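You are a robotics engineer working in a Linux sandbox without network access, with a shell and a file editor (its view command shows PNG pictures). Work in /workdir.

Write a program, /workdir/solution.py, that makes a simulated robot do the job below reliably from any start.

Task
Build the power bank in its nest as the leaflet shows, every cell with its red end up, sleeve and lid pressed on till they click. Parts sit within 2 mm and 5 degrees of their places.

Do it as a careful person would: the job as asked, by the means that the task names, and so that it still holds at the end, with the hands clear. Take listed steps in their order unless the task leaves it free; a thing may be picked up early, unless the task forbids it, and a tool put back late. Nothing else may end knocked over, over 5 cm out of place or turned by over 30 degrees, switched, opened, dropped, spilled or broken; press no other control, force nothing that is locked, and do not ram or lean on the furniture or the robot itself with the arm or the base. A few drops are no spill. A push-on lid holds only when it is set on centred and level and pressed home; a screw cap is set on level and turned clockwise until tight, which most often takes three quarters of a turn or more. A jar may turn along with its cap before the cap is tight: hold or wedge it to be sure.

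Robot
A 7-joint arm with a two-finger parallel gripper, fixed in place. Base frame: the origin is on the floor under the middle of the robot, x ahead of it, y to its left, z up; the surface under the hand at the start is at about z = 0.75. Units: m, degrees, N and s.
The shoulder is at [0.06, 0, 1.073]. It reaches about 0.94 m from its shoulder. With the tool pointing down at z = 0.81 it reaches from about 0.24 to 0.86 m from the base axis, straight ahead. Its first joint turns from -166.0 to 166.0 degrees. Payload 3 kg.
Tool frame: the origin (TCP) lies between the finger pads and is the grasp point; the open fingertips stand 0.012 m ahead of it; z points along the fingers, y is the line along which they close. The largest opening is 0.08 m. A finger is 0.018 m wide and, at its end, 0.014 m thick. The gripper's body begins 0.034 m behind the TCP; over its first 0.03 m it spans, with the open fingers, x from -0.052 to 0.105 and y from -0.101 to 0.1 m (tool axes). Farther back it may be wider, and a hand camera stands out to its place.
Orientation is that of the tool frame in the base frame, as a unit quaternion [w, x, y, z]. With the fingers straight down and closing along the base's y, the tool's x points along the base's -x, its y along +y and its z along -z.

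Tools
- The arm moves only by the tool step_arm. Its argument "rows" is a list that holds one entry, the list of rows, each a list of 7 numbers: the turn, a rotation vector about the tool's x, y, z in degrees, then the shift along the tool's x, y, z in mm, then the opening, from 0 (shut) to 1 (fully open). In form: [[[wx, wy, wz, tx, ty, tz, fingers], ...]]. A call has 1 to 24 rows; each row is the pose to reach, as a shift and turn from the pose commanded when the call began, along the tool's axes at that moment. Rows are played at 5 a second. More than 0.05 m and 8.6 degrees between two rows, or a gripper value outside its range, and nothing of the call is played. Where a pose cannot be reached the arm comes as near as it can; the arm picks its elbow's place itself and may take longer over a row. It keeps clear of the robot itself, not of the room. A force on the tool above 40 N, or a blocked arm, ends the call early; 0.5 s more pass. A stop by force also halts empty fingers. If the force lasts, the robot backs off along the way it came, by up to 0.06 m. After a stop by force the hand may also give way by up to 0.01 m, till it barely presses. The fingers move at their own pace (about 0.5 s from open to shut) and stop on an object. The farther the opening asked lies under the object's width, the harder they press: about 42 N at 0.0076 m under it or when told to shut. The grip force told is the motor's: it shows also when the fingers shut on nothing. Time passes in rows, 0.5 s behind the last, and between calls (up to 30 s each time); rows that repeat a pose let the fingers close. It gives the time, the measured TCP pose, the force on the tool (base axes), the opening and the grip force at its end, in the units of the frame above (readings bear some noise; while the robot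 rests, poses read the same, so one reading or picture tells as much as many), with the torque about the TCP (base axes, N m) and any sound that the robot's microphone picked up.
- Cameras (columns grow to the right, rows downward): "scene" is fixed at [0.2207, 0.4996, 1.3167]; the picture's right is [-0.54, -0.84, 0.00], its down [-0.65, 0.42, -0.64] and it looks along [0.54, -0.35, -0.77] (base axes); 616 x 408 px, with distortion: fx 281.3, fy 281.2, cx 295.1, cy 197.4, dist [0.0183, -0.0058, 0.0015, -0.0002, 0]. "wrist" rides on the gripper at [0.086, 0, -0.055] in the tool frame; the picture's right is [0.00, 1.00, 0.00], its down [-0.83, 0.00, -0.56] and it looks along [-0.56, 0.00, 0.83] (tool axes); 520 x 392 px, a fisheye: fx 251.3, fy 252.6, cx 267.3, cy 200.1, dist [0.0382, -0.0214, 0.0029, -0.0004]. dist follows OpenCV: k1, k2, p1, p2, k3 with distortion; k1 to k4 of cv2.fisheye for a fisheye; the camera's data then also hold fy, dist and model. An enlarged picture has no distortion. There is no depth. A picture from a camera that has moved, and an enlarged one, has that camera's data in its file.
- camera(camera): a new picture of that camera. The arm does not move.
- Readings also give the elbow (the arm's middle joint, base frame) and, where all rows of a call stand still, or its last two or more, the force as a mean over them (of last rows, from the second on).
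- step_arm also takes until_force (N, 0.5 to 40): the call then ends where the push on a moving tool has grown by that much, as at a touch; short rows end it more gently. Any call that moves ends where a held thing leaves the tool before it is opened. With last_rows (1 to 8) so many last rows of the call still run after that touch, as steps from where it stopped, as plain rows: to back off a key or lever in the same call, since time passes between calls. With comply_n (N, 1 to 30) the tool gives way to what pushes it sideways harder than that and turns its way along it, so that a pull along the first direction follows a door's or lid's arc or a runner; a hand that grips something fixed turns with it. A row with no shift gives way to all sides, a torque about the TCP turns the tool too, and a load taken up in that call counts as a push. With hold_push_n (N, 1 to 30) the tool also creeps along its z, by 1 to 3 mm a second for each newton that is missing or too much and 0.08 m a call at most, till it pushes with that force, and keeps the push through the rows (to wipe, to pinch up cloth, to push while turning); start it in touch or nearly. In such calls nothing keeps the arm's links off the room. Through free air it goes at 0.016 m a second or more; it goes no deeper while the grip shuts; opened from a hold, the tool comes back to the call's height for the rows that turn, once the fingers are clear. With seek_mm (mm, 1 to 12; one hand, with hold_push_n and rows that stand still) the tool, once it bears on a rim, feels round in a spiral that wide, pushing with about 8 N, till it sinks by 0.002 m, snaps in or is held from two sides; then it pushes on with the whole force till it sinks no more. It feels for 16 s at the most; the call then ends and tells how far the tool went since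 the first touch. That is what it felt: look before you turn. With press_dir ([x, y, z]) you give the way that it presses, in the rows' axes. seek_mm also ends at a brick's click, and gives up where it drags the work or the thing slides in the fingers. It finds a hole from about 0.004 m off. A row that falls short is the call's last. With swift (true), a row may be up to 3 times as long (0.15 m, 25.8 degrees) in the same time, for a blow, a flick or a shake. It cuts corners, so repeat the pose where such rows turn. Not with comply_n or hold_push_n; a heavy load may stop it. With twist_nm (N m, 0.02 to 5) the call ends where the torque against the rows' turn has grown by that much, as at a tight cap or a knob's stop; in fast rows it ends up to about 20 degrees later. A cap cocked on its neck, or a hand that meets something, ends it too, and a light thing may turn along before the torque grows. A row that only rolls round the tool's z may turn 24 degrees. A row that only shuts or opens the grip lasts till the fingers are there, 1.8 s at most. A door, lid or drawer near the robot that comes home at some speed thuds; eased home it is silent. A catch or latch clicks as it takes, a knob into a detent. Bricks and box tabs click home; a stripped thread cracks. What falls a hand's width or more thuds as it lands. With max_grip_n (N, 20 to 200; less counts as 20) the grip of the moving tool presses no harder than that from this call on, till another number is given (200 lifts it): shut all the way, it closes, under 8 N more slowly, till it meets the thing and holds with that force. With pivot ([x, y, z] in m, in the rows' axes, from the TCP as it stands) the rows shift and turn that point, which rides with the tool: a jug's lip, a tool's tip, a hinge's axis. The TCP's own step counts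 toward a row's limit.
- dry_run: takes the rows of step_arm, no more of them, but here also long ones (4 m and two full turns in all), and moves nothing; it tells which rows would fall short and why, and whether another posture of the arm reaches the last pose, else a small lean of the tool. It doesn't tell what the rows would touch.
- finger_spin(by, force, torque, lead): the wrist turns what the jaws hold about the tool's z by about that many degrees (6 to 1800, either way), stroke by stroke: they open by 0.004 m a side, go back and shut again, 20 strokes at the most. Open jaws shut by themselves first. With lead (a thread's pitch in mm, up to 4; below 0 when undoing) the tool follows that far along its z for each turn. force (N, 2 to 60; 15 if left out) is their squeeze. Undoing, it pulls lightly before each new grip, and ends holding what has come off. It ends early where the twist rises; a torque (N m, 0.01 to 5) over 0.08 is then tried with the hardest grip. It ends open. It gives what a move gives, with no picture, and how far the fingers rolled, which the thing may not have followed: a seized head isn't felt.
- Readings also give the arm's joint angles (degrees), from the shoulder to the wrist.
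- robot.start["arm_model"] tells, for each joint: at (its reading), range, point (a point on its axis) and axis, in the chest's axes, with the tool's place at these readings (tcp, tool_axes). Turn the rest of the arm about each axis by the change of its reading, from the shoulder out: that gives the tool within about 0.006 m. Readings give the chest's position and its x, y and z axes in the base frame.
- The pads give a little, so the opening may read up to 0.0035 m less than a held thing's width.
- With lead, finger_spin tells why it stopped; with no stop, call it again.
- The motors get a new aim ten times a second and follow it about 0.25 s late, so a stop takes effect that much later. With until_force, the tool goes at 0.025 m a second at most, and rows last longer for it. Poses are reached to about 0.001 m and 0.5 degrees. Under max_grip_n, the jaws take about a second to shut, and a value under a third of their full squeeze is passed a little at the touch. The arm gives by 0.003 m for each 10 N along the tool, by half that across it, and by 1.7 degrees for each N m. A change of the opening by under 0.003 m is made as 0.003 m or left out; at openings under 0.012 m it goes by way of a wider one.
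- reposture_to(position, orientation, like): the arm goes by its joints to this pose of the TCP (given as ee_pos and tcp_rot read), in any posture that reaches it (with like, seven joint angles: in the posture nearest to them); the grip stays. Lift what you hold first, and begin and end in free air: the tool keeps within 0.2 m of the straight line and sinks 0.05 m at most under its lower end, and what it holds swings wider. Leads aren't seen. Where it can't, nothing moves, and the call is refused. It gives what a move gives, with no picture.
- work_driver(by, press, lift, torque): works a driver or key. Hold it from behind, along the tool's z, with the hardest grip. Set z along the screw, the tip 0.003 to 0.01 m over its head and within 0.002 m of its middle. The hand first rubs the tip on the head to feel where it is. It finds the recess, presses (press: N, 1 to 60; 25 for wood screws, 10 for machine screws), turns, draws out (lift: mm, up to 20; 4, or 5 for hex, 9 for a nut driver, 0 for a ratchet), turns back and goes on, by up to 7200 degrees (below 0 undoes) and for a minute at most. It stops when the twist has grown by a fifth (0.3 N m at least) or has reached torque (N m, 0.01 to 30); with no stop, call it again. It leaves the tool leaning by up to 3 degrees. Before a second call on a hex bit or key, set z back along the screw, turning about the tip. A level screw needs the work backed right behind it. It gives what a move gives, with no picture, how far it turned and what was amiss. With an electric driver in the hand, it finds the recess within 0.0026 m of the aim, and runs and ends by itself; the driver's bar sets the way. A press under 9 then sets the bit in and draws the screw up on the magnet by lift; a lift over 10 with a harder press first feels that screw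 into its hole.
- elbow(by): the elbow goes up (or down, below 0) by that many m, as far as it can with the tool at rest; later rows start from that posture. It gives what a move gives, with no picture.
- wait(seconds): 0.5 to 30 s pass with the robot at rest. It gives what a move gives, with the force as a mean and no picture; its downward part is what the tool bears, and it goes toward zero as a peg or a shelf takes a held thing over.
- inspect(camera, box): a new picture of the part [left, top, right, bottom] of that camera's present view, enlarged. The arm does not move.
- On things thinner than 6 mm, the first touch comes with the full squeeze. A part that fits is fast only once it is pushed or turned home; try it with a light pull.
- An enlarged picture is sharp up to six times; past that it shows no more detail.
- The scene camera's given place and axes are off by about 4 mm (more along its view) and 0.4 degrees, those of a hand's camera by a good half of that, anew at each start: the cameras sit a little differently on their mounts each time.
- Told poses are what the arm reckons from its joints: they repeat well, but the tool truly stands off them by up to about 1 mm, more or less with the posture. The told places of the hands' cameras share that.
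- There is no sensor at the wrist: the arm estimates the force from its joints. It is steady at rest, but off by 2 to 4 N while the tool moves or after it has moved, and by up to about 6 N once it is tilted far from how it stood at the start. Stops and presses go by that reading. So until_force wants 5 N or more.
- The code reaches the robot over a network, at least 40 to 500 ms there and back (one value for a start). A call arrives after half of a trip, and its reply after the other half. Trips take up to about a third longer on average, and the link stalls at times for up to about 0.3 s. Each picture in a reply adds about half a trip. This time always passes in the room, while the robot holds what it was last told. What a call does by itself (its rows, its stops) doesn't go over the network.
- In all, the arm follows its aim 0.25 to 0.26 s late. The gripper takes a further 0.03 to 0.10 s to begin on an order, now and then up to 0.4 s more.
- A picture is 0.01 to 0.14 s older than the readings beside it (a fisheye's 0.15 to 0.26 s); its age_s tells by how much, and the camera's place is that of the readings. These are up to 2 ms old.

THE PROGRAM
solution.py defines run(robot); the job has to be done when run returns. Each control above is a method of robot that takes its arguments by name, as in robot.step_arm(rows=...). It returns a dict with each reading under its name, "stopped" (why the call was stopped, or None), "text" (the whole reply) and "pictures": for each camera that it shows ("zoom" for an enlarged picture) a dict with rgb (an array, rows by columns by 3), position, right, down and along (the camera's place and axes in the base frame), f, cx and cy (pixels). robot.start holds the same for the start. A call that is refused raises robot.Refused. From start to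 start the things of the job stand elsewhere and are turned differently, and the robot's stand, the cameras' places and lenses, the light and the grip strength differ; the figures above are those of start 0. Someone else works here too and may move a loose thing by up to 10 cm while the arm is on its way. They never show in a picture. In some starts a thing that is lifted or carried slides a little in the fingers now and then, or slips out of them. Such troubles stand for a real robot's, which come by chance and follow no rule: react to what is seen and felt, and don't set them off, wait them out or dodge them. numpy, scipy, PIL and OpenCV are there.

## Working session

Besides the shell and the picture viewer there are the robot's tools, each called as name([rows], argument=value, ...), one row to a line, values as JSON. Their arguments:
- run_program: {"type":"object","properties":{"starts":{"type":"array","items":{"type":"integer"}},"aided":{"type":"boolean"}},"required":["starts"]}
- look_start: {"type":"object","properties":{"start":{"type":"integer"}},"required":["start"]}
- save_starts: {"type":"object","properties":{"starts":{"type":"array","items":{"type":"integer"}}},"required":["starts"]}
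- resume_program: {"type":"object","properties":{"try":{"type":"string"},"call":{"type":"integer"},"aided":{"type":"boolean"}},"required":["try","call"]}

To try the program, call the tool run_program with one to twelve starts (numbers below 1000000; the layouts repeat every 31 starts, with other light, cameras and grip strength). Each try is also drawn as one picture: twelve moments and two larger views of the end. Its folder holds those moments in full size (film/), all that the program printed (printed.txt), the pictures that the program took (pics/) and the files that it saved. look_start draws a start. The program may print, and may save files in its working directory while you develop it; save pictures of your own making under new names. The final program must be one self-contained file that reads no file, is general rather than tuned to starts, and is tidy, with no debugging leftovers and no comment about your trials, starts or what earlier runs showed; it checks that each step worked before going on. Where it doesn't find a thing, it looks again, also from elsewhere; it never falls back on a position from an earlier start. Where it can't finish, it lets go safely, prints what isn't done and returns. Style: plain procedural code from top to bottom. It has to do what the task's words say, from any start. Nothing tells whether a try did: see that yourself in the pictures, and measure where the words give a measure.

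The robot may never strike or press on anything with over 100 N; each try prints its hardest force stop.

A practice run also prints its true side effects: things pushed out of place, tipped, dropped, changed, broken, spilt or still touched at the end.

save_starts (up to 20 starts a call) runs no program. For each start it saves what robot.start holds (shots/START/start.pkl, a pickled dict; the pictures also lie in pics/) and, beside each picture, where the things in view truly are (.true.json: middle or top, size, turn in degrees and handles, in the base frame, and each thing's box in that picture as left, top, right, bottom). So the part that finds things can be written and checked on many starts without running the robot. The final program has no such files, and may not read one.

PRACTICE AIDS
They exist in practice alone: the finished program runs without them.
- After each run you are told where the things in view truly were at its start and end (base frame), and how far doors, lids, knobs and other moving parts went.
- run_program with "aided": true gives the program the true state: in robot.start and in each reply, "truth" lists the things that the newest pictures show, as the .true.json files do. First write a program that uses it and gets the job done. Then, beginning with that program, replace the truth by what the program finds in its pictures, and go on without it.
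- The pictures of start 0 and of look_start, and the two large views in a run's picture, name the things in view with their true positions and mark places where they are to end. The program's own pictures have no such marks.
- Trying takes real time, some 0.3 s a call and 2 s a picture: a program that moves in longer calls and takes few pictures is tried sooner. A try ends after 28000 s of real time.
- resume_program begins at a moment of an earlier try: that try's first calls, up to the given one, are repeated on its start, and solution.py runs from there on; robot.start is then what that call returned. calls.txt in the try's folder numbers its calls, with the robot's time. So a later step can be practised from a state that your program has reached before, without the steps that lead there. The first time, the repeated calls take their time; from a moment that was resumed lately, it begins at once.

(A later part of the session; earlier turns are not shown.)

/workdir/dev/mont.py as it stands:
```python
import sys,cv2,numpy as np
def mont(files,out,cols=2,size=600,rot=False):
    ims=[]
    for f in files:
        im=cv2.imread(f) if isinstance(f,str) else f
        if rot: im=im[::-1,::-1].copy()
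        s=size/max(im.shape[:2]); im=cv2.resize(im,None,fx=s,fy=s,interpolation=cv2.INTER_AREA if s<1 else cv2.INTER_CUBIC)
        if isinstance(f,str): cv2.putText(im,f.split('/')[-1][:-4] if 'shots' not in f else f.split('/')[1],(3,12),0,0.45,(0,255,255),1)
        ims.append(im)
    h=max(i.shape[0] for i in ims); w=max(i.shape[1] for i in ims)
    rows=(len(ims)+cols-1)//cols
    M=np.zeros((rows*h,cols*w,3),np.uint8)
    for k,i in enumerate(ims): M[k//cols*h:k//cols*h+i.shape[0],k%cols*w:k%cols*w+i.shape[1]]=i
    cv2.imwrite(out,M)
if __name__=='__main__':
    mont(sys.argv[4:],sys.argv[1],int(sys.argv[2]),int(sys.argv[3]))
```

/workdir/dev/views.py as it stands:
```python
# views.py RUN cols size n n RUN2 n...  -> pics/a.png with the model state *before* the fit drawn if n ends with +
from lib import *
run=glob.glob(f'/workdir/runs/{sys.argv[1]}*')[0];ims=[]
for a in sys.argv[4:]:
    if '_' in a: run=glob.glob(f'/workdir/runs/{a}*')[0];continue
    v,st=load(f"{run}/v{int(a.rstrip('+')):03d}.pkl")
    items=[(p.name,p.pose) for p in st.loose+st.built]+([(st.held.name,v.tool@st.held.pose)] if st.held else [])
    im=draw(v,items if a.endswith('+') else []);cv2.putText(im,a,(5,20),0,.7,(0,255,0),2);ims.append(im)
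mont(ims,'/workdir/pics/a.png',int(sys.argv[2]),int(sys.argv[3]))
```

View /workdir/pics/a.png

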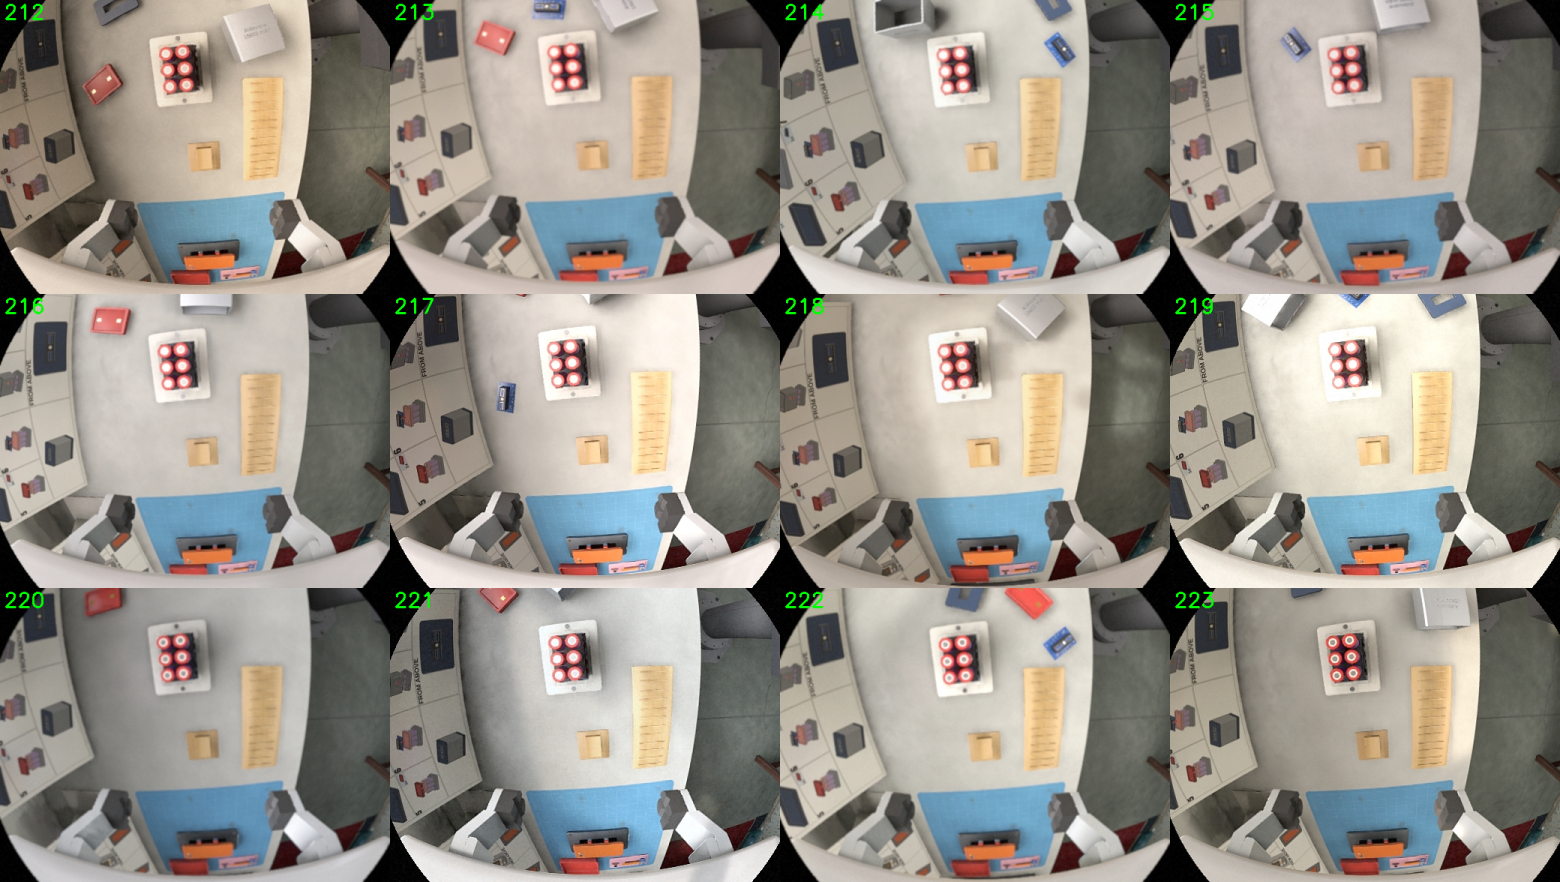

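```bash
cd /workdir; for s in 213 215 220 223 222; do echo "#### $s"; grep -n -B7 -A9 "TROUBLE (nudge)" runs/016_start$s/log.txt | cut -c1-190 | grep -v "view\|match"; done
```

```text
#### 213
301-  fit held cell [0.0432, -0.0009, 0.0497] d [ 0.5 -0.8 -0.7] [ 0.5  0.1 -0.5] s 0.82
303-  fit arm error [0.6649, 0.1847, 0.75] d [ 0.1 -0.2 -0.3] [ 0.  0. -0.] s 0.75
304-lower cell release 13.0 left 1.1 touched False [-1.1, 3.5, 0.3] [-0.052  0.566]
306-  fit arm error [0.6648, 0.1844, 0.7497] d [ 0.1 -0.5 -0.6] [ 0.  0. -0.] s 0.78
307-  fit seated cell [0.6523, 0.2038, 0.7615] d [-1.2 -3.4  0.3] [-3.1 -1.6  0. ] s 0.69
308:TROUBLE (nudge) cell
310-  fit arm error [0.665, 0.1848, 0.75] d [ 0.2 -0.1 -0.3] [ 0.  0. -0.] s 0.77
311-  fit seated cell [0.6524, 0.2066, 0.7612] d [-1.1 -0.7 -0. ] [0.4 0.5 0. ] s 0.85
315-leaflet 0.026 [ 0.2   -0.003] -1
316-===== cap 974.2
317-move cap True 0.4 0.0 47 [-0.     0.     0.068]
#### 215
113-  fit held cell [0.042, 0.0004, 0.0511] d [-0.5  0.2 -0.5] [-0.1  0.1  0.1] s 1.00
115-  fit arm error [0.7149, 0.235, 0.7503] d [-0.2 -0.2  0.2] [ 0.  0. -0.] s 0.75
116-lower cell release 0.0 left -0.1 touched False [-2.4, 0.1, 3.5] [-0.481  0.312]
118-  fit arm error [0.7148, 0.235, 0.7502] d [-0.3 -0.2  0.1] [ 0.  0. -0.] s 0.78
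119-  fit seated cell [0.7252, 0.2163, 0.7607] d [-0.6  2.9 -0.3] [ 1.9  0.4 -0. ] s 0.94
120:TROUBLE (nudge) cell
122-  fit arm error [0.7152, 0.2352, 0.75] d [ 0.1  0.  -0.1] [0. 0. 0.] s 0.94
123-  fit seated cell [0.7265, 0.2131, 0.7619] d [ 0.7 -0.3  0.9] [0.6 0.5 0. ] s 0.87
127-leaflet 0.025 [ 0.198 -0.007] -2
128-===== cell 389.1
129-move cell False 1.5 0.0 65 [-0.124  0.074  0.013]
--
198-  fit held cell [0.042, 0.0006, 0.0512] d [-0.  -0.  -0.1] [-0.  0.  0.] s 1.00
200-  fit arm error [0.7151, 0.2347, 0.7503] d [-0.  -0.5  0.2] [ 0.   0.  -0.1] s 0.87
201-lower cell release 11.5 left -0.2 touched False [0.0, -0.9, -0.6] [ 0.156 -0.243]
203-  fit arm error [0.715, 0.2347, 0.7499] d [-0.1 -0.5 -0.2] [ 0.  0. -0.] s 0.89
204-  fit seated cell [0.7067, 0.2353, 0.7603] d [ 3.  -0.  -0.7] [-3.5 -4.7  0.1] s 0.92
205:TROUBLE (nudge) cell
207-  fit arm error [0.7152, 0.235, 0.75] d [ 0.1 -0.2 -0.1] [0. 0. 0.] s 0.94
208-  fit seated cell [0.7034, 0.2352, 0.7606] d [-0.4 -0.1 -0.4] [0.2 0.9 0. ] s 1.00
212-leaflet 0.024 [ 0.198 -0.01 ] -3
213-===== cell 738.4
214-move cell False 1.5 0.0 65 [-0.123  0.176  0.013]
#### 220
242-  fit held cell [0.0424, -0.0005, 0.0508] d [ 0.  -0.5 -0.6] [ 0.1  0.1 -0.2] s 0.89
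244-  fit arm error [0.665, 0.3346, 0.7502] d [-0.1 -0.7 -0.1] [0. 0. 0.] s 0.71
245-lower cell release 12.5 left 1.1 touched False [-0.8, 1.1, 1.4] [0.483 0.132]
247-  fit arm error [0.6649, 0.3348, 0.7499] d [-0.2 -0.5 -0.4] [0.  0.  0.1] s 0.72
248-  fit seated cell [0.6753, 0.3598, 0.7601] d [-1.4  2.2 -1.1] [ 0.1 -0.4  0. ] s 0.91
249:TROUBLE (nudge) cell
251-  fit arm error [0.6651, 0.3351, 0.7502] d [-0.  -0.2 -0.1] [0. 0. 0.] s 0.74
252-  fit seated cell [0.6768, 0.3574, 0.7611] d [ 0.  -0.3 -0.1] [ 0.1 -0.   0. ] s 0.85
256-leaflet 0.053 [0.218 0.008] 2
257-===== cell 945.3
258-move cell False 5.1 0.0 65 [-0.123  0.21   0.013]
#### 223
108-  fit held cell [0.0424, 0.0002, 0.0509] d [-0.4  0.3 -0.5] [-0.1  0.   0.1] s 0.97
110-  fit arm error [0.6146, 0.3357, 0.75] d [ 0.  -0.1  0. ] [ 0.  0. -0.] s 0.87
111-lower cell release 0.0 left 0.1 touched False [-0.2, -0.1, 6.2] [1.044 0.064]
113-  fit arm error [0.6144, 0.3356, 0.7499] d [-0.1 -0.2 -0.1] [ 0.  0. -0.] s 0.89
114-  fit seated cell [0.6299, 0.311, 0.7598] d [ 3.9 -3.4 -1.1] [-3.6 -5.6 -0. ] s 0.93
115:TROUBLE (nudge) cell
117-  fit arm error [0.6147, 0.3356, 0.7498] d [ 0.2 -0.1 -0.2] [0. 0. 0.] s 0.97
118-  fit seated cell [0.626, 0.3137, 0.7609] d [-0.1 -0.7 -0. ] [0.1 0.1 0. ] s 0.97
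122-leaflet 0.054 [ 0.227 -0.016] -4
123-===== cell 354.6
124-move cell False 1.5 0.0 65 [-0.124  0.074  0.013]
#### 222
91-found plate [0.765 0.242 0.765] [-0.    -0.142  0.99 ]
92-errors 
93-===== plate 284.2
96-  fit arm error [0.7644, 0.2365, 0.7507] d [-0.5  0.3  0.2] [0. 0. 0.] s 0.83
97-  fit seated plate [0.7653, 0.2424, 0.7643] d [-0.2 -0.   0.3] [ 0.1 -0.  -0. ] s 0.93
98:TROUBLE (nudge) plate
101-  fit arm error [0.7649, 0.2366, 0.7509] d [0.  0.4 0.4] [ 0.  0. -0.] s 0.83
102-  fit seated plate [0.7656, 0.2365, 0.7596] d [0.6 0.3 0.1] [ 0. -0.  0.] s 0.98
106-leaflet 0.034 [0.212 0.011] 3
107-===== spacer 337.0
```

```bash
cd /workdir; cat dev/slips.py; cat dev/lib.py; grep -n -B12 -A3 "slipped" runs/016_start216/log.txt | cut -c1-170 | head -40
```

```text
import glob,re,sys,numpy as np
for R in sorted(sum([glob.glob(f'/workdir/runs/{p}*') for p in sys.argv[1:]],[])):
    try: L=open(R+'/log.txt').read().split('\n');M=open(R+'/moves.txt').read().split('\n')
    except Exception: continue
    for i,l in enumerate(L):
        m=re.match(r'Trouble: the (\w+) slipped out of the fingers\.',l)
        if not m: continue
        t=float(L[i+1].split()[-1]) if L[i+1].startswith('=====') else None
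        k=max(j for j,x in enumerate(M) if x and float(x.split()[0])<=t)
        pos=lambda x:np.array(eval(x[x.index('['):x.index(']')+1]))
        op=lambda x:float(x.split('open ')[1].split()[0])
        j=k-1
        while abs(op(M[j-1])-op(M[k-1]))<.002: j-=1
        mv=[x for x in L[:i] if x.startswith(('move','early'))][-1].split()[:3]
        f=next((x for x in L[i:] if x.startswith('found '+m[1])),'NOT FOUND')
        print(R[-12:],' '.join(mv),M[k].split()[1],f'dt {t-float(M[j].split()[0]):.1f} way {np.linalg.norm(pos(M[k])-pos(M[j]))*1e3:.0f} z {pos(M[k])[2]-.75:.3f} at',pos(M[k])[:2].round(2),f[6:70])
import glob,pickle,sys,os
import numpy as np,cv2
np.set_printoptions(precision=2,suppress=True,linewidth=200)
for _f in sorted(glob.glob('/workdir/src/*.py')): exec(compile(open(_f).read(),_f,'exec'))
del print
sys.path.insert(0,'/workdir/dev')
from mont import mont
def draw(view,items,up=1):
    im=np.clip(255*(view.image[...,::-1]/255.)**0.8,0,255).astype(np.uint8).copy()
    if up!=1: im=cv2.resize(im,None,fx=up,fy=up,interpolation=cv2.INTER_CUBIC)
    for name,pose in items:
        p=edge_profiles(view,name,pose,pose,0.001)
        if p is None: continue
        for u in project(view,p.points)[:,[1,3]].reshape(-1,2): cv2.circle(im,tuple(int(v) for v in ((u+.5)*up-.5)*16),10,(0,255,255),-1,cv2.LINE_AA,4)
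    return im
def load(f):
    d=pickle.load(open(f,'rb'));d['pic']['rgb']=cv2.imdecode(d['pic']['rgb'],1)[...,::-1];st=SimpleNamespace(**d['state'])
    v=view_of(d['pic'],st.correction);v.tool=v.told@inverse(st.mount);v.boxes=hand_boxes(v.tool,st.opening);st.truth=d['truth'];st.clock=d['clock']
    st.leaflet=getattr(st,"leaflet",shift(0.19))
    return v,st
178-  fit cell [0.5427, 0.3936, 0.7633] d [ 0.1 -0.   0. ] [-0.  0.  0.] s 1.00
179-   match 1.0
180-  fit cell [0.5427, 0.3936, 0.7633] d [ 0.1 -0.   0. ] [-0.  0.  0.] s 1.00
181-   match 1.0
182-  view 54 t=672.6
183-  fit held cell [-0.0003, 0.0324, 0.0057] d [-0.2 -0.  -0.3] [-0. -0.  0.] s 1.00
184-move cell True 0.4 0 18 [0.011 0.    0.025]
185-  view 55 t=699.5
186-  fit cell [0.5927, 0.3244, 0.7633] d [ 1.1 -0.7 -0. ] [0.  0.  0.1] s 0.95
187-   match 1.0
188-  fit cell [0.5928, 0.3244, 0.7633] d [ 1.2 -0.8 -0. ] [ 0.   0.  -0.2] s 1.00
189-   match 1.0
190:Trouble: the cell slipped out of the fingers.
191-===== trouble 715.2
192-  view 56 t=726.5
193-  view 57 t=731.7
```

```bash
cd /workdir; python dev/slips.py 012 013 014 015 | cut -c1-150; grep -n "^7[01][0-9]\." runs/016_start216/moves.txt | cut -c1-200; cd dev; python views.py 016_start216 3 520 56 57 58 59 60 61
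```

```text
012_start123 move spacer True move dt 2.0 way 30 z 0.053 at [0.69 0.01] spacer [0.689 0.004 0.76 ] [ 0.001 -0.003  1.   ]
/012_start94 move cell True move dt 2.0 way 30 z 0.049 at [0.52 0.43] cell [0.555 0.428 0.763] [-1.     0.    -0.012]
/012_start94 move cell True swing dt 7.8 way 139 z 0.103 at [0.58 0.4 ] UND
014_start148 move cell True carry dt 6.1 way 85 z 0.067 at [0.59 0.2 ] cell [0.566 0.109 0.76 ] [-0.832  0.555 -0.017]
014_start148 move cell False carry dt 6.4 way 104 z 0.042 at [0.56 0.21] cell [0.561 0.185 0.759] [-0.98   0.198  0.011]
014_start148 move cell True carry dt 7.1 way 100 z 0.042 at [0.61 0.28] cell [0.614 0.248 0.762] [-0.818  0.561  0.126]
014_start148 move sleeve True carry dt 4.9 way 65 z 0.127 at [0.75 0.08] sleeve [0.721 0.013 0.777] [-0.395 -0.919  0.001]
015_start204 move cell True carry dt 5.6 way 70 z 0.073 at [0.59 0.07] cell [0.646 0.132 0.76 ] [0.429 0.903 0.01 ]
015_start206 move plate True carry dt 4.8 way 93 z 0.042 at [0.65 0.36] plate [0.652 0.372 0.754] [-0.002  0.101  0.995]
015_start206 move plate True carry dt 3.5 way 41 z 0.045 at [0.66 0.34] plate [0.652 0.371 0.754] [-0.002  0.1    0.995]
015_start206 move cell False move dt 16.0 way 28 z 0.041 at [0.51 0.33] cell [0.497 0.299 0.759] [-1.     0.     0.005]
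015_start206 move cell True move dt 1.6 way 25 z 0.044 at [0.48 0.46] cell [0.509 0.46  0.763] [-1.    -0.014  0.001]
015_start206 move sleeve True carry dt 5.4 way 109 z 0.159 at [0.69 0.19] sleeve [0.693 0.178 0.786] [0.003 0.    1.   ]
015_start210 early cap 6.9 move dt 1.7 way 29 z 0.045 at [0.83 0.34] cap [0.836 0.349 0.755] [ 0.    -0.002  1.   ]
015_start210 move cell True carry dt 8.3 way 106 z 0.046 at [0.62 0.19] cell [0.628 0.164 0.759] [-0.619  0.785  0.009]
015_start210 move cell True carry dt 3.7 way 35 z 0.050 at [0.54 0.28] cell [0.554 0.309 0.763] [-1.     0.006  0.002]
015_start210 move cell True carry dt 6.8 way 134 z 0.053 at [0.63 0.28] cell [0.66  0.25  0.759] [ 0.68   0.733 -0.002]
015_start211 move cell True move dt 1.8 way 31 z 0.050 at [0.61 0.06] cell [0.643 0.091 0.763] [-0.708 -0.706  0.003]
015_start211 move cell True carry dt 7.9 way 103 z 0.055 at [0.66 0.12] cell [0.673 0.13  0.762] [-0.397 -0.911  0.113]
221:702.5 move [0.5062, 0.3246, 0.7893] err [-0.3 -0.1  0. ] F [0.7, 0.6, 2.9] open 0.0273 q [  38   29    0  128 -117   30  -30]  
222:703.8 move [0.5092, 0.3248, 0.7864] err [-0.1  0.1 -0. ] F [0.6, 0.9, 1.8] open 0.0273 q [  38   30    0  127 -117   30  -30]  
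223:706.9 move [0.5263, 0.3248, 0.7696] err [-0.   0.1  0.1] F [1.0, 0.5, 1.8] open 0.0273 q [  37   33    0  124 -119   30  -29]  
224:708.2 move [0.5263, 0.3248, 0.7696] err [-0.   0.1  0.1] F [1.0, 0.5, 1.8] open 0.0273 q [  37   33    0  124 -119   30  -29]  
225:709.9 move [0.5263, 0.3249, 0.7696] err [-0.   0.2  0.1] F [0.9, 0.9, 1.8] open 0.0168 q [  37   33    0  124 -119   30  -29]  
226:711.9 move [0.5259, 0.3246, 0.799] err [-0.4 -0.1 -0.5] F [1.8, 0.5, 0.8] open 0.0168 q [  37   29    0  126 -116   28  -33]  
227:715.2 carry [0.57, 0.3154, 0.803] err [-22.7   5.1  -2.1] F [1.7, 0.8, 1.3] open 0.0 q [ 39  34   2 117 -83  46 -44] stopped in row 11: the held thing left the tool; the commanded pose is 
228:718.8 move [0.5699, 0.3154, 0.9903] err [-0.1  0.   0. ] F [0.9, -0.4, 0.5] open 0.0 q [ 36  12   5 122 -67  52 -65]  
```

View /workdir/pics/a.png

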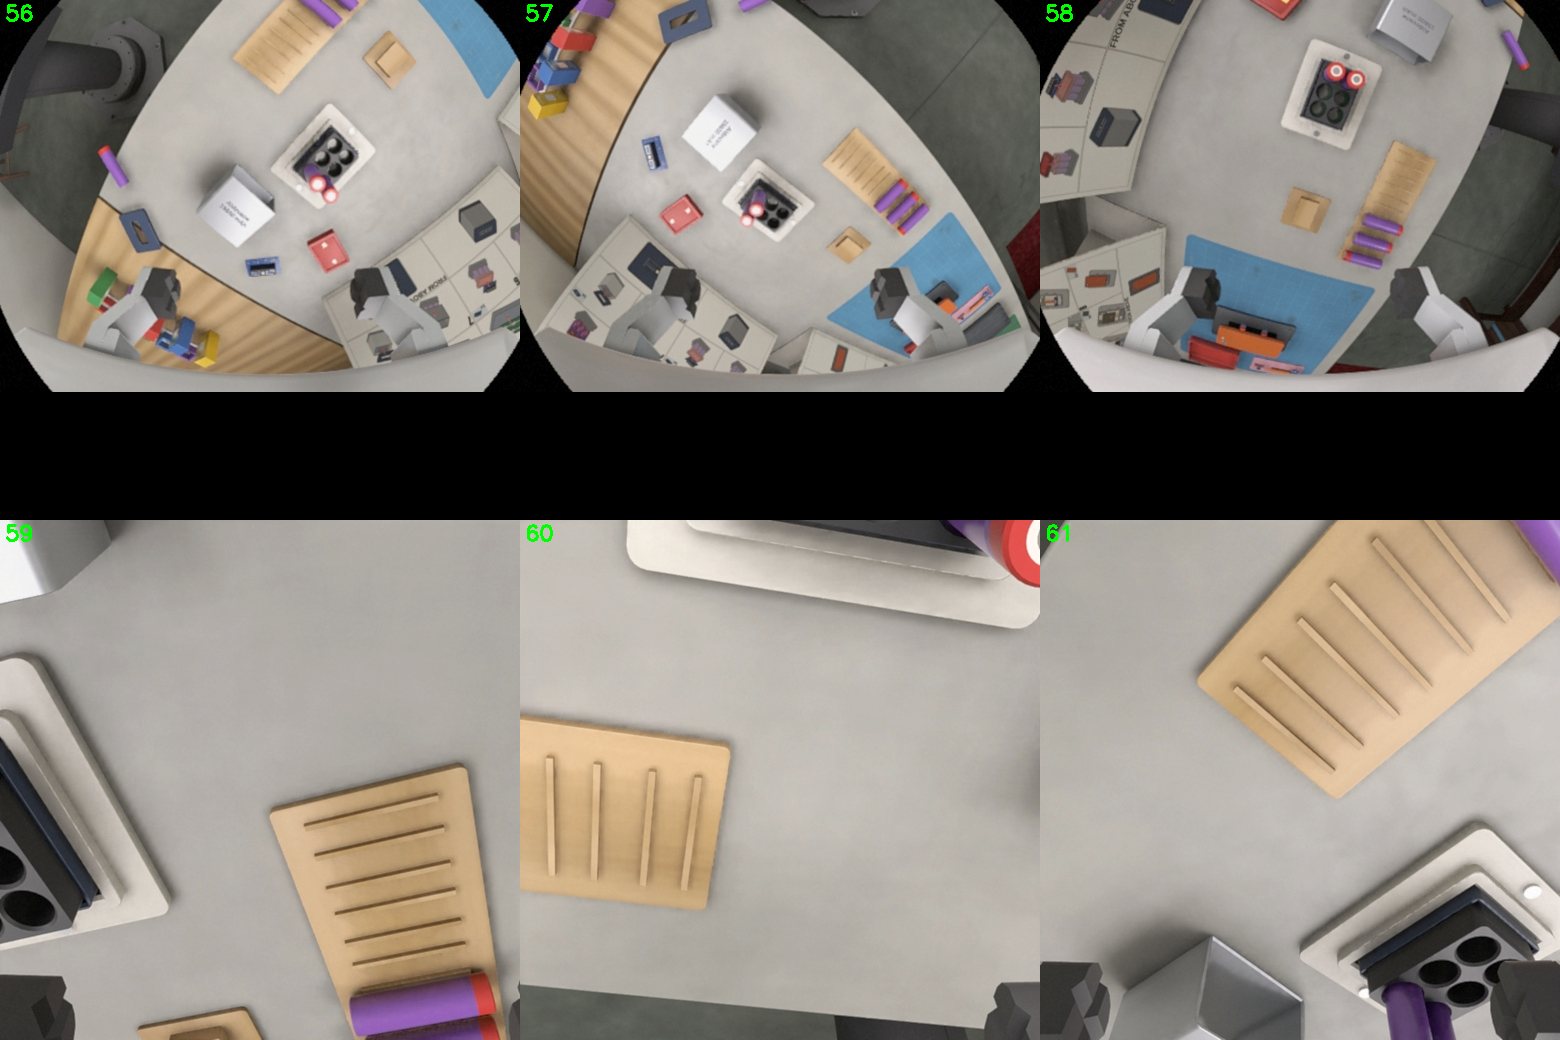

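```bash
cd /workdir; for s in runs/016_*; do echo $s $(grep "^move cell" $s/log.txt | sed -E 's/move cell //; s/\[|\]//g' | awk '{ if ($1=="False") printf "%s(%s) ", int($6*1000), $2; else printf "T%s | ", $2 }'); done
```

```text
runs/016_start212 40(7.5) T3.1 | 74(3.9) T1.9 | 108(5.9) T1.0 | 142(1.5) T0.4 | 176(1.5) T0.4 | 210(5.5) T0.4 |
runs/016_start213 40(5.5) T2.7 | 74(3.5) T1.8 | T2.3 | 108(3.9) T1.0 | 142(1.6) T0.5 | 176(1.5) T0.4 | 142(4.6) T0.5 |
runs/016_start214 40(2.6) T0.5 | 74(1.5) T0.5 | 74(3.2) T0.5 | 142(1.5) T0.4 | 176(1.5) 176(1.4) T0.4 | 142(2.2) T0.5 | 74(3.3) T0.5 | 40(9.7) T0.4 | 142(4.7) T0.4 | T0.4 |
runs/016_start215 40(2.6) T0.4 | 74(1.5) T0.4 | 74(3.2) T0.4 | 142(1.5) T0.4 | 176(1.5) T0.4 | 108(1.8) T0.4 | 142(4.7) T0.4 |
runs/016_start216 40(3.0) T0.4 | 74(1.5) T0.4 | 40(3.8) T0.4 | 142(1.5) T0.4 | 176(1.5) T0.4 | 40(7.4) T0.4 | 210(2.5) T0.4 |
runs/016_start217 40(4.5) T0.4 | 74(1.5) T0.4 | 40(5.5) T0.4 | 142(1.5) T0.4 | 176(1.4) T0.4 | 210(5.1) T0.4 |
runs/016_start218 40(3.0) T0.4 | 74(1.5) T0.4 | 40(3.7) T0.4 | 142(1.4) T0.4 | 176(1.4) T0.4 | 210(2.4) T0.4 |
runs/016_start219 40(2.1) 40(3.1) T0.9 | 74(1.6) T0.5 | 108(2.6) T0.4 | 142(1.5) T0.4 | 176(1.5) T0.4 | 142(3.8) T0.4 |
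runs/016_start220 40(4.5) T0.4 | 74(1.5) T0.4 | 40(5.6) T0.4 | 142(1.4) T0.4 | 176(1.4) T0.4 | 210(5.1) T0.4 |
runs/016_start221 40(2.8) T0.9 | 74(1.6) T0.5 | 108(2.6) T0.4 | 142(1.5) T0.4 | 176(1.5) T0.4 | 142(3.9) T0.4 |
runs/016_start222 40(2.5) T0.4 | 74(1.5) T0.4 | 108(2.9) T0.4 | 142(1.5) T0.4 | 176(1.5) T0.4 | 142(4.1) T0.4 |
runs/016_start223 40(5.6) T0.4 | 74(1.5) T0.4 | 108(5.6) T0.4 | 142(1.5) T0.4 | 176(1.4) T0.4 | 210(3.9) T0.4 |
```

View /workdir/runs/016_start214/film.png

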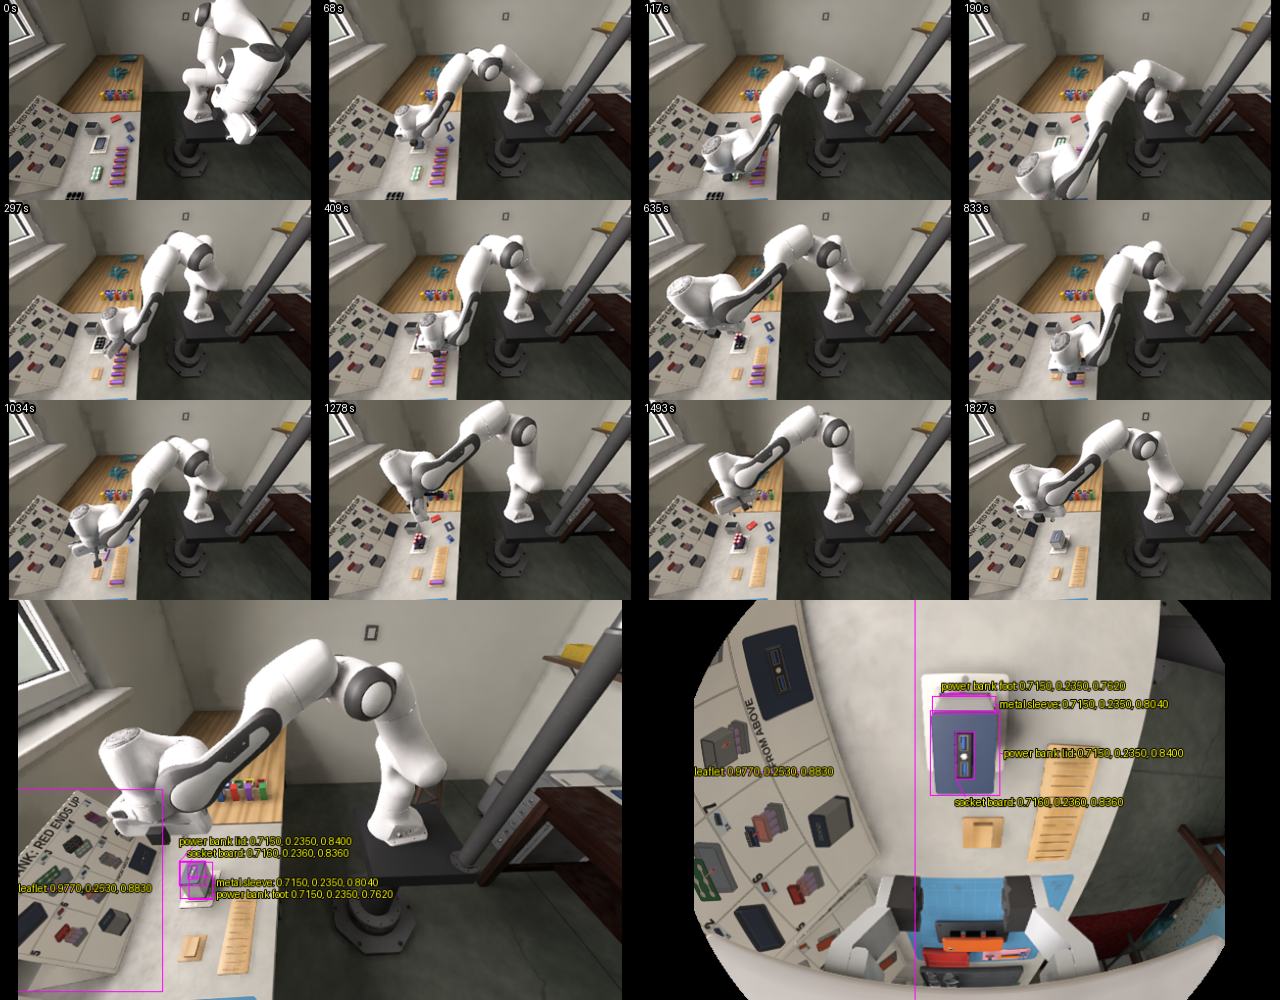

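```bash
cd /workdir; ls runs | head -30; ls runs/006_start0 | head -60; ls runs/001* runs/002* | head -40; ls pics
```

```text
003_start0
004_start0
005_start0
006_start0
007_start0
008_start0
009_start33
009_start36
009_start37
009_start38
009_start56
009_start59
010_start65
010_start69
010_start87
010_start90
011_start100
011_start103
011_start118
011_start121
011_start123
011_start94
011_start96
011_start98
012_start100
012_start103
012_start118
012_start121
012_start123
012_start94
001_foot.pkl
002_foot.pkl
003_foot.pkl
004_foot.pkl
005_foot.pkl
006_foot.pkl
007_foot.pkl
008_foot.pkl
009_foot.pkl
010_over.pkl
011_plate.pkl
012_plate.pkl
013_plate.pkl
014_plate.pkl
015_spacer.pkl
016_spacer.pkl
017_spacer.pkl
018_spacer.pkl
019_board.pkl
020_board.pkl
021_board.pkl
022_board.pkl
023_cap.pkl
024_cap.pkl
025_cap.pkl
026_cap.pkl
027_lid.pkl
028_lid.pkl
029_lid.pkl
030_lid.pkl
031_sleeve.pkl
032_sleeve.pkl
033_sleeve.pkl
034_sleeve.pkl
035_battery.pkl
036_battery.pkl
037_battery.pkl
038_battery.pkl
calls.txt
film.png
printed.txt
solution.py
a.png
b.png
c.pngls: cannot access 'runs/001*': No such file or directory
ls: cannot access 'runs/002*': No such file or directory
```

run_program(starts=[224,225,226,227,228,229,230,231,232,233,234,235])

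```text
start 224: the program ran to its end; ended at 1244 s after 761 calls; force stops 0; side effects: none; picture: runs/017_start224/film.png
truly, at the start (base frame, m): contact plate middle [0.099, 0.665, 0.762], turned -45.0 degrees; cell spacer middle [0.118, 0.754, 0.76], turned 136.0 degrees; battery cell middle [-0.014, 0.615, 0.763], turned -45.0 degrees; battery cell middle [0.01, 0.591, 0.763], turned -45.0 degrees; battery cell middle [0.034, 0.567, 0.763], turned -45.0 degrees; battery cell middle [0.058, 0.543, 0.763], turned -45.0 degrees; battery cell middle [0.082, 0.519, 0.763], turned -45.0 degrees; battery cell middle [0.106, 0.495, 0.763], turned -45.0 degrees; contact cap middle [0.401, 0.517, 0.756], turned 75.0 degrees; socket board middle [0.346, 0.638, 0.758], turned -76.0 degrees; metal sleeve middle [0.223, 0.389, 0.776], turned -41.0 degrees; power bank lid middle [0.393, 0.357, 0.755], turned -122.0 degrees; power bank foot middle [0.233, 0.566, 0.762], turned -45.0 degrees; leaflet middle [0.432, 0.784, 0.883], turned -45.0 degrees
truly, at the end (base frame, m): socket board middle [0.234, 0.566, 0.836], turned -45.0 degrees; metal sleeve middle [0.233, 0.566, 0.804], turned -45.0 degrees; power bank lid middle [0.233, 0.566, 0.84], turned -45.0 degrees; power bank foot middle [0.233, 0.566, 0.762], turned -45.0 degrees; leaflet middle [0.432, 0.784, 0.883], turned -45.0 degrees
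Done: the power bank is built.

start 225: the program ran to its end; ended at 1633 s after 813 calls; force stops 0; side effects: none; picture: runs/017_start225/film.png
truly, at the start (base frame, m): contact plate middle [0.74, 0.35, 0.762], turned -90.0 degrees; cell spacer middle [0.851, 0.073, 0.76], turned 78.0 degrees; battery cell middle [0.625, 0.396, 0.763], turned -90.0 degrees; battery cell middle [0.625, 0.361, 0.763], turned -90.0 degrees; battery cell middle [0.625, 0.327, 0.763], turned -90.0 degrees; battery cell middle [0.625, 0.294, 0.763], turned -90.0 degrees; battery cell middle [0.625, 0.259, 0.763], turned -90.0 degrees; battery cell middle [0.625, 0.226, 0.763], turned -90.0 degrees; contact cap middle [0.798, -0.062, 0.756], turned 21.0 degrees; socket board middle [0.817, 0.307, 0.758], turned -93.0 degrees; metal sleeve middle [0.735, 0.04, 0.776], turned -138.0 degrees; power bank lid middle [0.599, -0.039, 0.755], turned -63.0 degrees; power bank foot middle [0.765, 0.185, 0.762], turned -90.0 degrees; charger box middle [0.61, -0.243, 0.786], turned -87.0 degrees; charger box middle [0.672, -0.243, 0.786], turned -83.0 degrees
truly, at the end (base frame, m): socket board middle [0.765, 0.185, 0.836], turned 90.0 degrees; metal sleeve middle [0.765, 0.186, 0.804], turned -90.0 degrees; power bank lid middle [0.765, 0.186, 0.84], turned -90.0 degrees; power bank foot middle [0.765, 0.186, 0.762], turned -90.0 degrees; leaflet middle [1.026, 0.208, 0.883], turned -83.0 degrees
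Done: the power bank is built.

start 226: the program ran to its end; ended at 1259 s after 773 calls; force stops 0; side effects: none; picture: runs/017_start226/film.png
truly, at the start (base frame, m): contact plate middle [0.64, 0.35, 0.762], turned -90.0 degrees; cell spacer middle [0.782, 0.28, 0.76], turned 18.0 degrees; battery cell middle [0.525, 0.396, 0.763], turned -90.0 degrees; battery cell middle [0.525, 0.361, 0.763], turned -90.0 degrees; battery cell middle [0.525, 0.327, 0.763], turned -90.0 degrees; battery cell middle [0.525, 0.294, 0.763], turned -90.0 degrees; battery cell middle [0.525, 0.259, 0.763], turned -90.0 degrees; battery cell middle [0.525, 0.226, 0.763], turned -90.0 degrees; contact cap middle [0.518, 0.111, 0.756], turned 177.0 degrees; socket board middle [0.606, 0.038, 0.758], turned -64.0 degrees; metal sleeve middle [0.5, -0.086, 0.777], turned 126.0 degrees; power bank lid middle [0.687, -0.065, 0.755], turned 117.0 degrees; power bank foot middle [0.665, 0.185, 0.762], turned -90.0 degrees
truly, at the end (base frame, m): socket board middle [0.666, 0.185, 0.836], turned 90.0 degrees; metal sleeve middle [0.665, 0.185, 0.804], turned -90.0 degrees; power bank lid middle [0.665, 0.185, 0.84], turned -90.0 degrees; power bank foot middle [0.665, 0.185, 0.762], turned -90.0 degrees; leaflet middle [0.974, 0.171, 0.883], turned -80.0 degrees
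TROUBLE (nudge) cell
TROUBLE (nudge) cell
Done: the power bank is built.

start 227: the program ran to its end; ended at 1580 s after 776 calls; force stops 0; side effects: none; picture: runs/017_start227/film.png
truly, at the start (base frame, m): contact plate middle [0.64, 0.5, 0.762], turned -90.0 degrees; cell spacer middle [0.701, 0.597, 0.76], turned -45.0 degrees; battery cell middle [0.525, 0.546, 0.763], turned -90.0 degrees; battery cell middle [0.525, 0.511, 0.763], turned -90.0 degrees; battery cell middle [0.525, 0.477, 0.763], turned -90.0 degrees; battery cell middle [0.525, 0.444, 0.763], turned -90.0 degrees; battery cell middle [0.525, 0.409, 0.763], turned -90.0 degrees; battery cell middle [0.525, 0.376, 0.763], turned -90.0 degrees; contact cap middle [0.662, 0.201, 0.756], turned -74.0 degrees; socket board middle [0.75, 0.427, 0.758], turned 37.0 degrees; metal sleeve middle [0.557, 0.204, 0.776], turned -108.0 degrees; power bank lid middle [0.553, 0.111, 0.755], turned -179.0 degrees; power bank foot middle [0.665, 0.335, 0.762], turned -90.0 degrees; charger box middle [0.51, -0.093, 0.786], turned -87.0 degrees; charger box middle [0.572, -0.093, 0.786], turned -83.0 degrees; charger box middle [0.634, -0.093, 0.786], turned -86.0 degrees
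truly, at the end (base frame, m): socket board middle [0.666, 0.336, 0.836], turned -90.0 degrees; metal sleeve middle [0.665, 0.336, 0.804], turned -90.0 degrees; power bank lid middle [0.665, 0.336, 0.84], turned 90.0 degrees; power bank foot middle [0.665, 0.336, 0.762], turned -90.0 degrees; leaflet middle [0.991, 0.336, 0.883], turned -88.0 degrees
Done: the power bank is built.

start 228: the program ran to its end; ended at 1663 s after 905 calls; force stops 0; side effects: none; picture: runs/017_start228/film.png
truly, at the start (base frame, m): contact plate middle [0.69, 0.45, 0.762], turned -90.0 degrees; cell spacer middle [0.798, 0.424, 0.76], turned 111.0 degrees; battery cell middle [0.575, 0.495, 0.763], turned -90.0 degrees; battery cell middle [0.575, 0.461, 0.763], turned -90.0 degrees; battery cell middle [0.575, 0.427, 0.763], turned -90.0 degrees; battery cell middle [0.575, 0.393, 0.763], turned -90.0 degrees; battery cell middle [0.575, 0.359, 0.763], turned -90.0 degrees; battery cell middle [0.575, 0.325, 0.763], turned -90.0 degrees; contact cap middle [0.806, 0.172, 0.756], turned 98.0 degrees; socket board middle [0.693, 0.147, 0.758], turned -61.0 degrees; metal sleeve middle [0.557, 0.222, 0.776], turned 148.0 degrees; power bank lid middle [0.594, 0.093, 0.755], turned 91.0 degrees; power bank foot middle [0.715, 0.285, 0.762], turned -90.0 degrees
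truly, at the end (base frame, m): socket board middle [0.716, 0.286, 0.836], turned 90.0 degrees; metal sleeve middle [0.715, 0.285, 0.804], turned -90.0 degrees; power bank lid middle [0.715, 0.285, 0.84], turned 90.0 degrees; power bank foot middle [0.715, 0.285, 0.762], turned -90.0 degrees; leaflet middle [0.99, 0.306, 0.883], turned -91.0 degrees
Trouble: the cell slipped out of the fingers.
Trouble: the fingers met something on the way to the cell.
Trouble: the fingers met something on the way to the cell.
Done: the power bank is built.

start 229: the program ran to its end; ended at 1374 s after 824 calls; force stops 0; side effects: none; picture: runs/017_start229/film.png
truly, at the start (base frame, m): contact plate middle [0.69, 0.45, 0.762], turned -90.0 degrees; cell spacer middle [0.751, 0.169, 0.76], turned -152.0 degrees; battery cell middle [0.575, 0.495, 0.763], turned -90.0 degrees; battery cell middle [0.575, 0.461, 0.763], turned -90.0 degrees; battery cell middle [0.575, 0.427, 0.763], turned -90.0 degrees; battery cell middle [0.575, 0.393, 0.763], turned -90.0 degrees; battery cell middle [0.575, 0.359, 0.763], turned -90.0 degrees; battery cell middle [0.575, 0.325, 0.763], turned -90.0 degrees; contact cap middle [0.822, 0.265, 0.756], turned -180.0 degrees; socket board middle [0.764, 0.397, 0.758], turned 85.0 degrees; metal sleeve middle [0.554, 0.102, 0.776], turned 65.0 degrees; power bank lid middle [0.719, 0.068, 0.755], turned -162.0 degrees; charger box middle [0.56, -0.143, 0.786], turned -87.0 degrees; charger box middle [0.622, -0.143, 0.786], turned -83.0 degrees; charger box middle [0.684, -0.143, 0.786], turned -86.0 degrees; charger box middle [0.746, -0.143, 0.786], turned -93.0 degrees
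truly, at the end (base frame, m): socket board middle [0.715, 0.285, 0.836], turned -90.0 degrees; metal sleeve middle [0.715, 0.285, 0.804], turned -90.0 degrees; power bank lid middle [0.715, 0.285, 0.84], turned -90.0 degrees; power bank foot middle [0.715, 0.285, 0.762], turned -90.0 degrees; leaflet middle [1.03, 0.284, 0.883], turned -85.0 degrees
TROUBLE (nudge) cell
Trouble: the cell slipped out of the fingers.
Done: the power bank is built.

start 230: the program ran to its end; ended at 1260 s after 780 calls; force stops 0; side effects: none; picture: runs/017_start230/film.png
truly, at the start (base frame, m): contact plate middle [0.64, 0.35, 0.762], turned -90.0 degrees; cell spacer middle [0.598, 0.484, 0.76], turned -157.0 degrees; battery cell middle [0.525, 0.395, 0.763], turned -90.0 degrees; battery cell middle [0.525, 0.361, 0.763], turned -90.0 degrees; battery cell middle [0.525, 0.327, 0.763], turned -90.0 degrees; battery cell middle [0.525, 0.293, 0.763], turned -90.0 degrees; battery cell middle [0.525, 0.259, 0.763], turned -90.0 degrees; battery cell middle [0.525, 0.225, 0.763], turned -90.0 degrees; contact cap middle [0.69, 0.059, 0.756], turned 77.0 degrees; socket board middle [0.702, -0.033, 0.758], turned -164.0 degrees; metal sleeve middle [0.579, 0.05, 0.776], turned 162.0 degrees; power bank lid middle [0.473, 0.047, 0.755], turned -91.0 degrees; power bank foot middle [0.665, 0.185, 0.762], turned -90.0 degrees
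truly, at the end (base frame, m): socket board middle [0.665, 0.186, 0.836], turned -90.0 degrees; metal sleeve middle [0.665, 0.185, 0.804], turned -90.0 degrees; power bank lid middle [0.665, 0.185, 0.84], turned -90.0 degrees; power bank foot middle [0.665, 0.185, 0.762], turned -90.0 degrees; leaflet middle [0.952, 0.188, 0.883], turned -107.0 degrees
Done: the power bank is built.

start 231: the program ran to its end; ended at 1495 s after 762 calls; force stops 0; side effects: none; picture: runs/017_start231/film.png
truly, at the start (base frame, m): contact plate middle [0.69, 0.4, 0.762], turned -90.0 degrees; cell spacer middle [0.692, 0.533, 0.76], turned -8.0 degrees; battery cell middle [0.575, 0.446, 0.763], turned -90.0 degrees; battery cell middle [0.575, 0.411, 0.763], turned -90.0 degrees; battery cell middle [0.575, 0.377, 0.763], turned -90.0 degrees; battery cell middle [0.575, 0.344, 0.763], turned -90.0 degrees; battery cell middle [0.575, 0.309, 0.763], turned -90.0 degrees; battery cell middle [0.572, 0.276, 0.763], turned -90.0 degrees; contact cap middle [0.8, 0.249, 0.756], turned 118.0 degrees; socket board middle [0.813, 0.148, 0.758], turned -91.0 degrees; metal sleeve middle [0.778, 0.037, 0.776], turned -98.0 degrees; power bank lid middle [0.579, 0.084, 0.755], turned 61.0 degrees; power bank foot middle [0.715, 0.235, 0.762], turned -90.0 degrees
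truly, at the end (base frame, m): socket board middle [0.716, 0.236, 0.836], turned -90.0 degrees; metal sleeve middle [0.715, 0.236, 0.804], turned -90.0 degrees; power bank lid middle [0.715, 0.236, 0.84], turned 90.0 degrees; power bank foot middle [0.715, 0.236, 0.762], turned -90.0 degrees; leaflet middle [0.961, 0.264, 0.883], turned -88.0 degrees
Done: the power bank is built.

start 232: the program ran to its end; ended at 1660 s after 816 calls; force stops 0; side effects: none; picture: runs/017_start232/film.png
truly, at the start (base frame, m): contact plate middle [0.69, 0.4, 0.762], turned -90.0 degrees; cell spacer middle [0.78, 0.386, 0.76], turned -179.0 degrees; battery cell middle [0.575, 0.446, 0.763], turned -90.0 degrees; battery cell middle [0.575, 0.411, 0.763], turned -90.0 degrees; battery cell middle [0.575, 0.377, 0.763], turned -90.0 degrees; battery cell middle [0.575, 0.344, 0.763], turned -90.0 degrees; battery cell middle [0.575, 0.309, 0.763], turned -90.0 degrees; battery cell middle [0.575, 0.276, 0.763], turned -90.0 degrees; contact cap middle [0.566, 0.196, 0.756], turned 53.0 degrees; socket board middle [0.528, 0.005, 0.758], turned 16.0 degrees; metal sleeve middle [0.576, 0.097, 0.776], turned 86.0 degrees; power bank lid middle [0.743, 0.043, 0.755], turned 70.0 degrees; charger box middle [0.56, -0.193, 0.786], turned -87.0 degrees; charger box middle [0.622, -0.193, 0.786], turned -83.0 degrees; power bank foot middle [0.715, 0.235, 0.762], turned -90.0 degrees; charger box middle [0.684, -0.193, 0.786], turned -86.0 degrees
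truly, at the end (base frame, m): socket board middle [0.716, 0.236, 0.836], turned 90.0 degrees; metal sleeve middle [0.715, 0.236, 0.804], turned -90.0 degrees; power bank lid middle [0.715, 0.236, 0.84], turned 90.0 degrees; power bank foot middle [0.715, 0.236, 0.762], turned -90.0 degrees; leaflet middle [0.968, 0.247, 0.883], turned -86.0 degrees
Trouble: the cell slipped out of the fingers.
Trouble: the cell slipped out of the fingers.
Trouble: the fingers met something on the way to the cell.
Done: the power bank is built.

start 233: the program ran to its end; ended at 1371 s after 726 calls; force stops 0; side effects: none; picture: runs/017_start233/film.png
truly, at the start (base frame, m): contact plate middle [0.687, 0.401, 0.762], turned -89.0 degrees; cell spacer middle [0.775, 0.112, 0.76], turned 86.0 degrees; battery cell middle [0.575, 0.445, 0.763], turned -90.0 degrees; battery cell middle [0.575, 0.411, 0.763], turned -90.0 degrees; battery cell middle [0.575, 0.377, 0.763], turned -90.0 degrees; battery cell middle [0.575, 0.343, 0.763], turned -90.0 degrees; battery cell middle [0.575, 0.309, 0.763], turned -90.0 degrees; battery cell middle [0.575, 0.275, 0.763], turned -90.0 degrees; contact cap middle [0.747, 0.018, 0.756], turned -43.0 degrees; socket board middle [0.523, 0.034, 0.758], turned 28.0 degrees; metal sleeve middle [0.608, 0.149, 0.776], turned -81.0 degrees; power bank lid middle [0.626, 0.037, 0.755], turned 169.0 degrees; power bank foot middle [0.715, 0.235, 0.762], turned -90.0 degrees; charger box middle [0.56, -0.193, 0.786], turned -87.0 degrees; charger box middle [0.622, -0.193, 0.786], turned -83.0 degrees
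truly, at the end (base frame, m): socket board middle [0.716, 0.235, 0.836], turned 90.0 degrees; metal sleeve middle [0.715, 0.235, 0.804], turned -90.0 degrees; power bank lid middle [0.715, 0.235, 0.84], turned -90.0 degrees; power bank foot middle [0.715, 0.235, 0.762], turned -90.0 degrees; leaflet middle [0.991, 0.204, 0.883], turned -91.0 degrees
Done: the power bank is built.

start 234: the program ran to its end; ended at 1186 s after 739 calls; force stops 0; side effects: none; picture: runs/017_start234/film.png
truly, at the start (base frame, m): contact plate middle [0.59, 0.45, 0.762], turned -90.0 degrees; cell spacer middle [0.453, 0.164, 0.76], turned -167.0 degrees; battery cell middle [0.475, 0.496, 0.763], turned -90.0 degrees; battery cell middle [0.475, 0.461, 0.763], turned -90.0 degrees; battery cell middle [0.475, 0.427, 0.763], turned -90.0 degrees; battery cell middle [0.475, 0.394, 0.763], turned -90.0 degrees; battery cell middle [0.475, 0.359, 0.763], turned -90.0 degrees; battery cell middle [0.475, 0.326, 0.763], turned -90.0 degrees; contact cap middle [0.719, 0.085, 0.756], turned 32.0 degrees; socket board middle [0.704, 0.389, 0.758], turned 70.0 degrees; metal sleeve middle [0.608, 0.147, 0.776], turned -83.0 degrees; power bank lid middle [0.486, 0.065, 0.755], turned -60.0 degrees
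truly, at the end (base frame, m): socket board middle [0.616, 0.286, 0.836], turned 90.0 degrees; metal sleeve middle [0.615, 0.286, 0.804], turned -90.0 degrees; power bank lid middle [0.615, 0.286, 0.84], turned -90.0 degrees; power bank foot middle [0.615, 0.286, 0.762], turned -90.0 degrees; leaflet middle [0.882, 0.284, 0.883], turned -88.0 degrees
Done: the power bank is built.

start 235: the program ran to its end; ended at 1579 s after 761 calls; force stops 0; side effects: none; picture: runs/017_start235/film.png
truly, at the start (base frame, m): contact plate middle [0.69, 0.4, 0.762], turned -90.0 degrees; cell spacer middle [0.744, 0.487, 0.76], turned 23.0 degrees; battery cell middle [0.575, 0.445, 0.763], turned -90.0 degrees; battery cell middle [0.575, 0.411, 0.763], turned -90.0 degrees; battery cell middle [0.575, 0.377, 0.763], turned -90.0 degrees; battery cell middle [0.575, 0.343, 0.763], turned -90.0 degrees; battery cell middle [0.575, 0.309, 0.763], turned -90.0 degrees; battery cell middle [0.575, 0.275, 0.763], turned -90.0 degrees; contact cap middle [0.665, 0.322, 0.756], turned 179.0 degrees; socket board middle [0.697, -0.012, 0.758], turned 1.0 degrees; metal sleeve middle [0.543, 0.185, 0.776], turned -116.0 degrees; power bank lid middle [0.695, 0.07, 0.755], turned -87.0 degrees; charger box middle [0.56, -0.193, 0.786], turned -87.0 degrees; charger box middle [0.622, -0.193, 0.786], turned -83.0 degrees; power bank foot middle [0.715, 0.235, 0.762], turned -90.0 degrees; charger box middle [0.684, -0.193, 0.786], turned -86.0 degrees
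truly, at the end (base frame, m): socket board middle [0.716, 0.235, 0.836], turned 90.0 degrees; metal sleeve middle [0.715, 0.235, 0.804], turned -90.0 degrees; power bank lid middle [0.715, 0.235, 0.84], turned -90.0 degrees; power bank foot middle [0.715, 0.235, 0.762], turned -90.0 degrees; leaflet middle [1.037, 0.259, 0.883], turned -91.0 degrees
Trouble: the cell slipped out of the fingers.
Done: the power bank is built.
```

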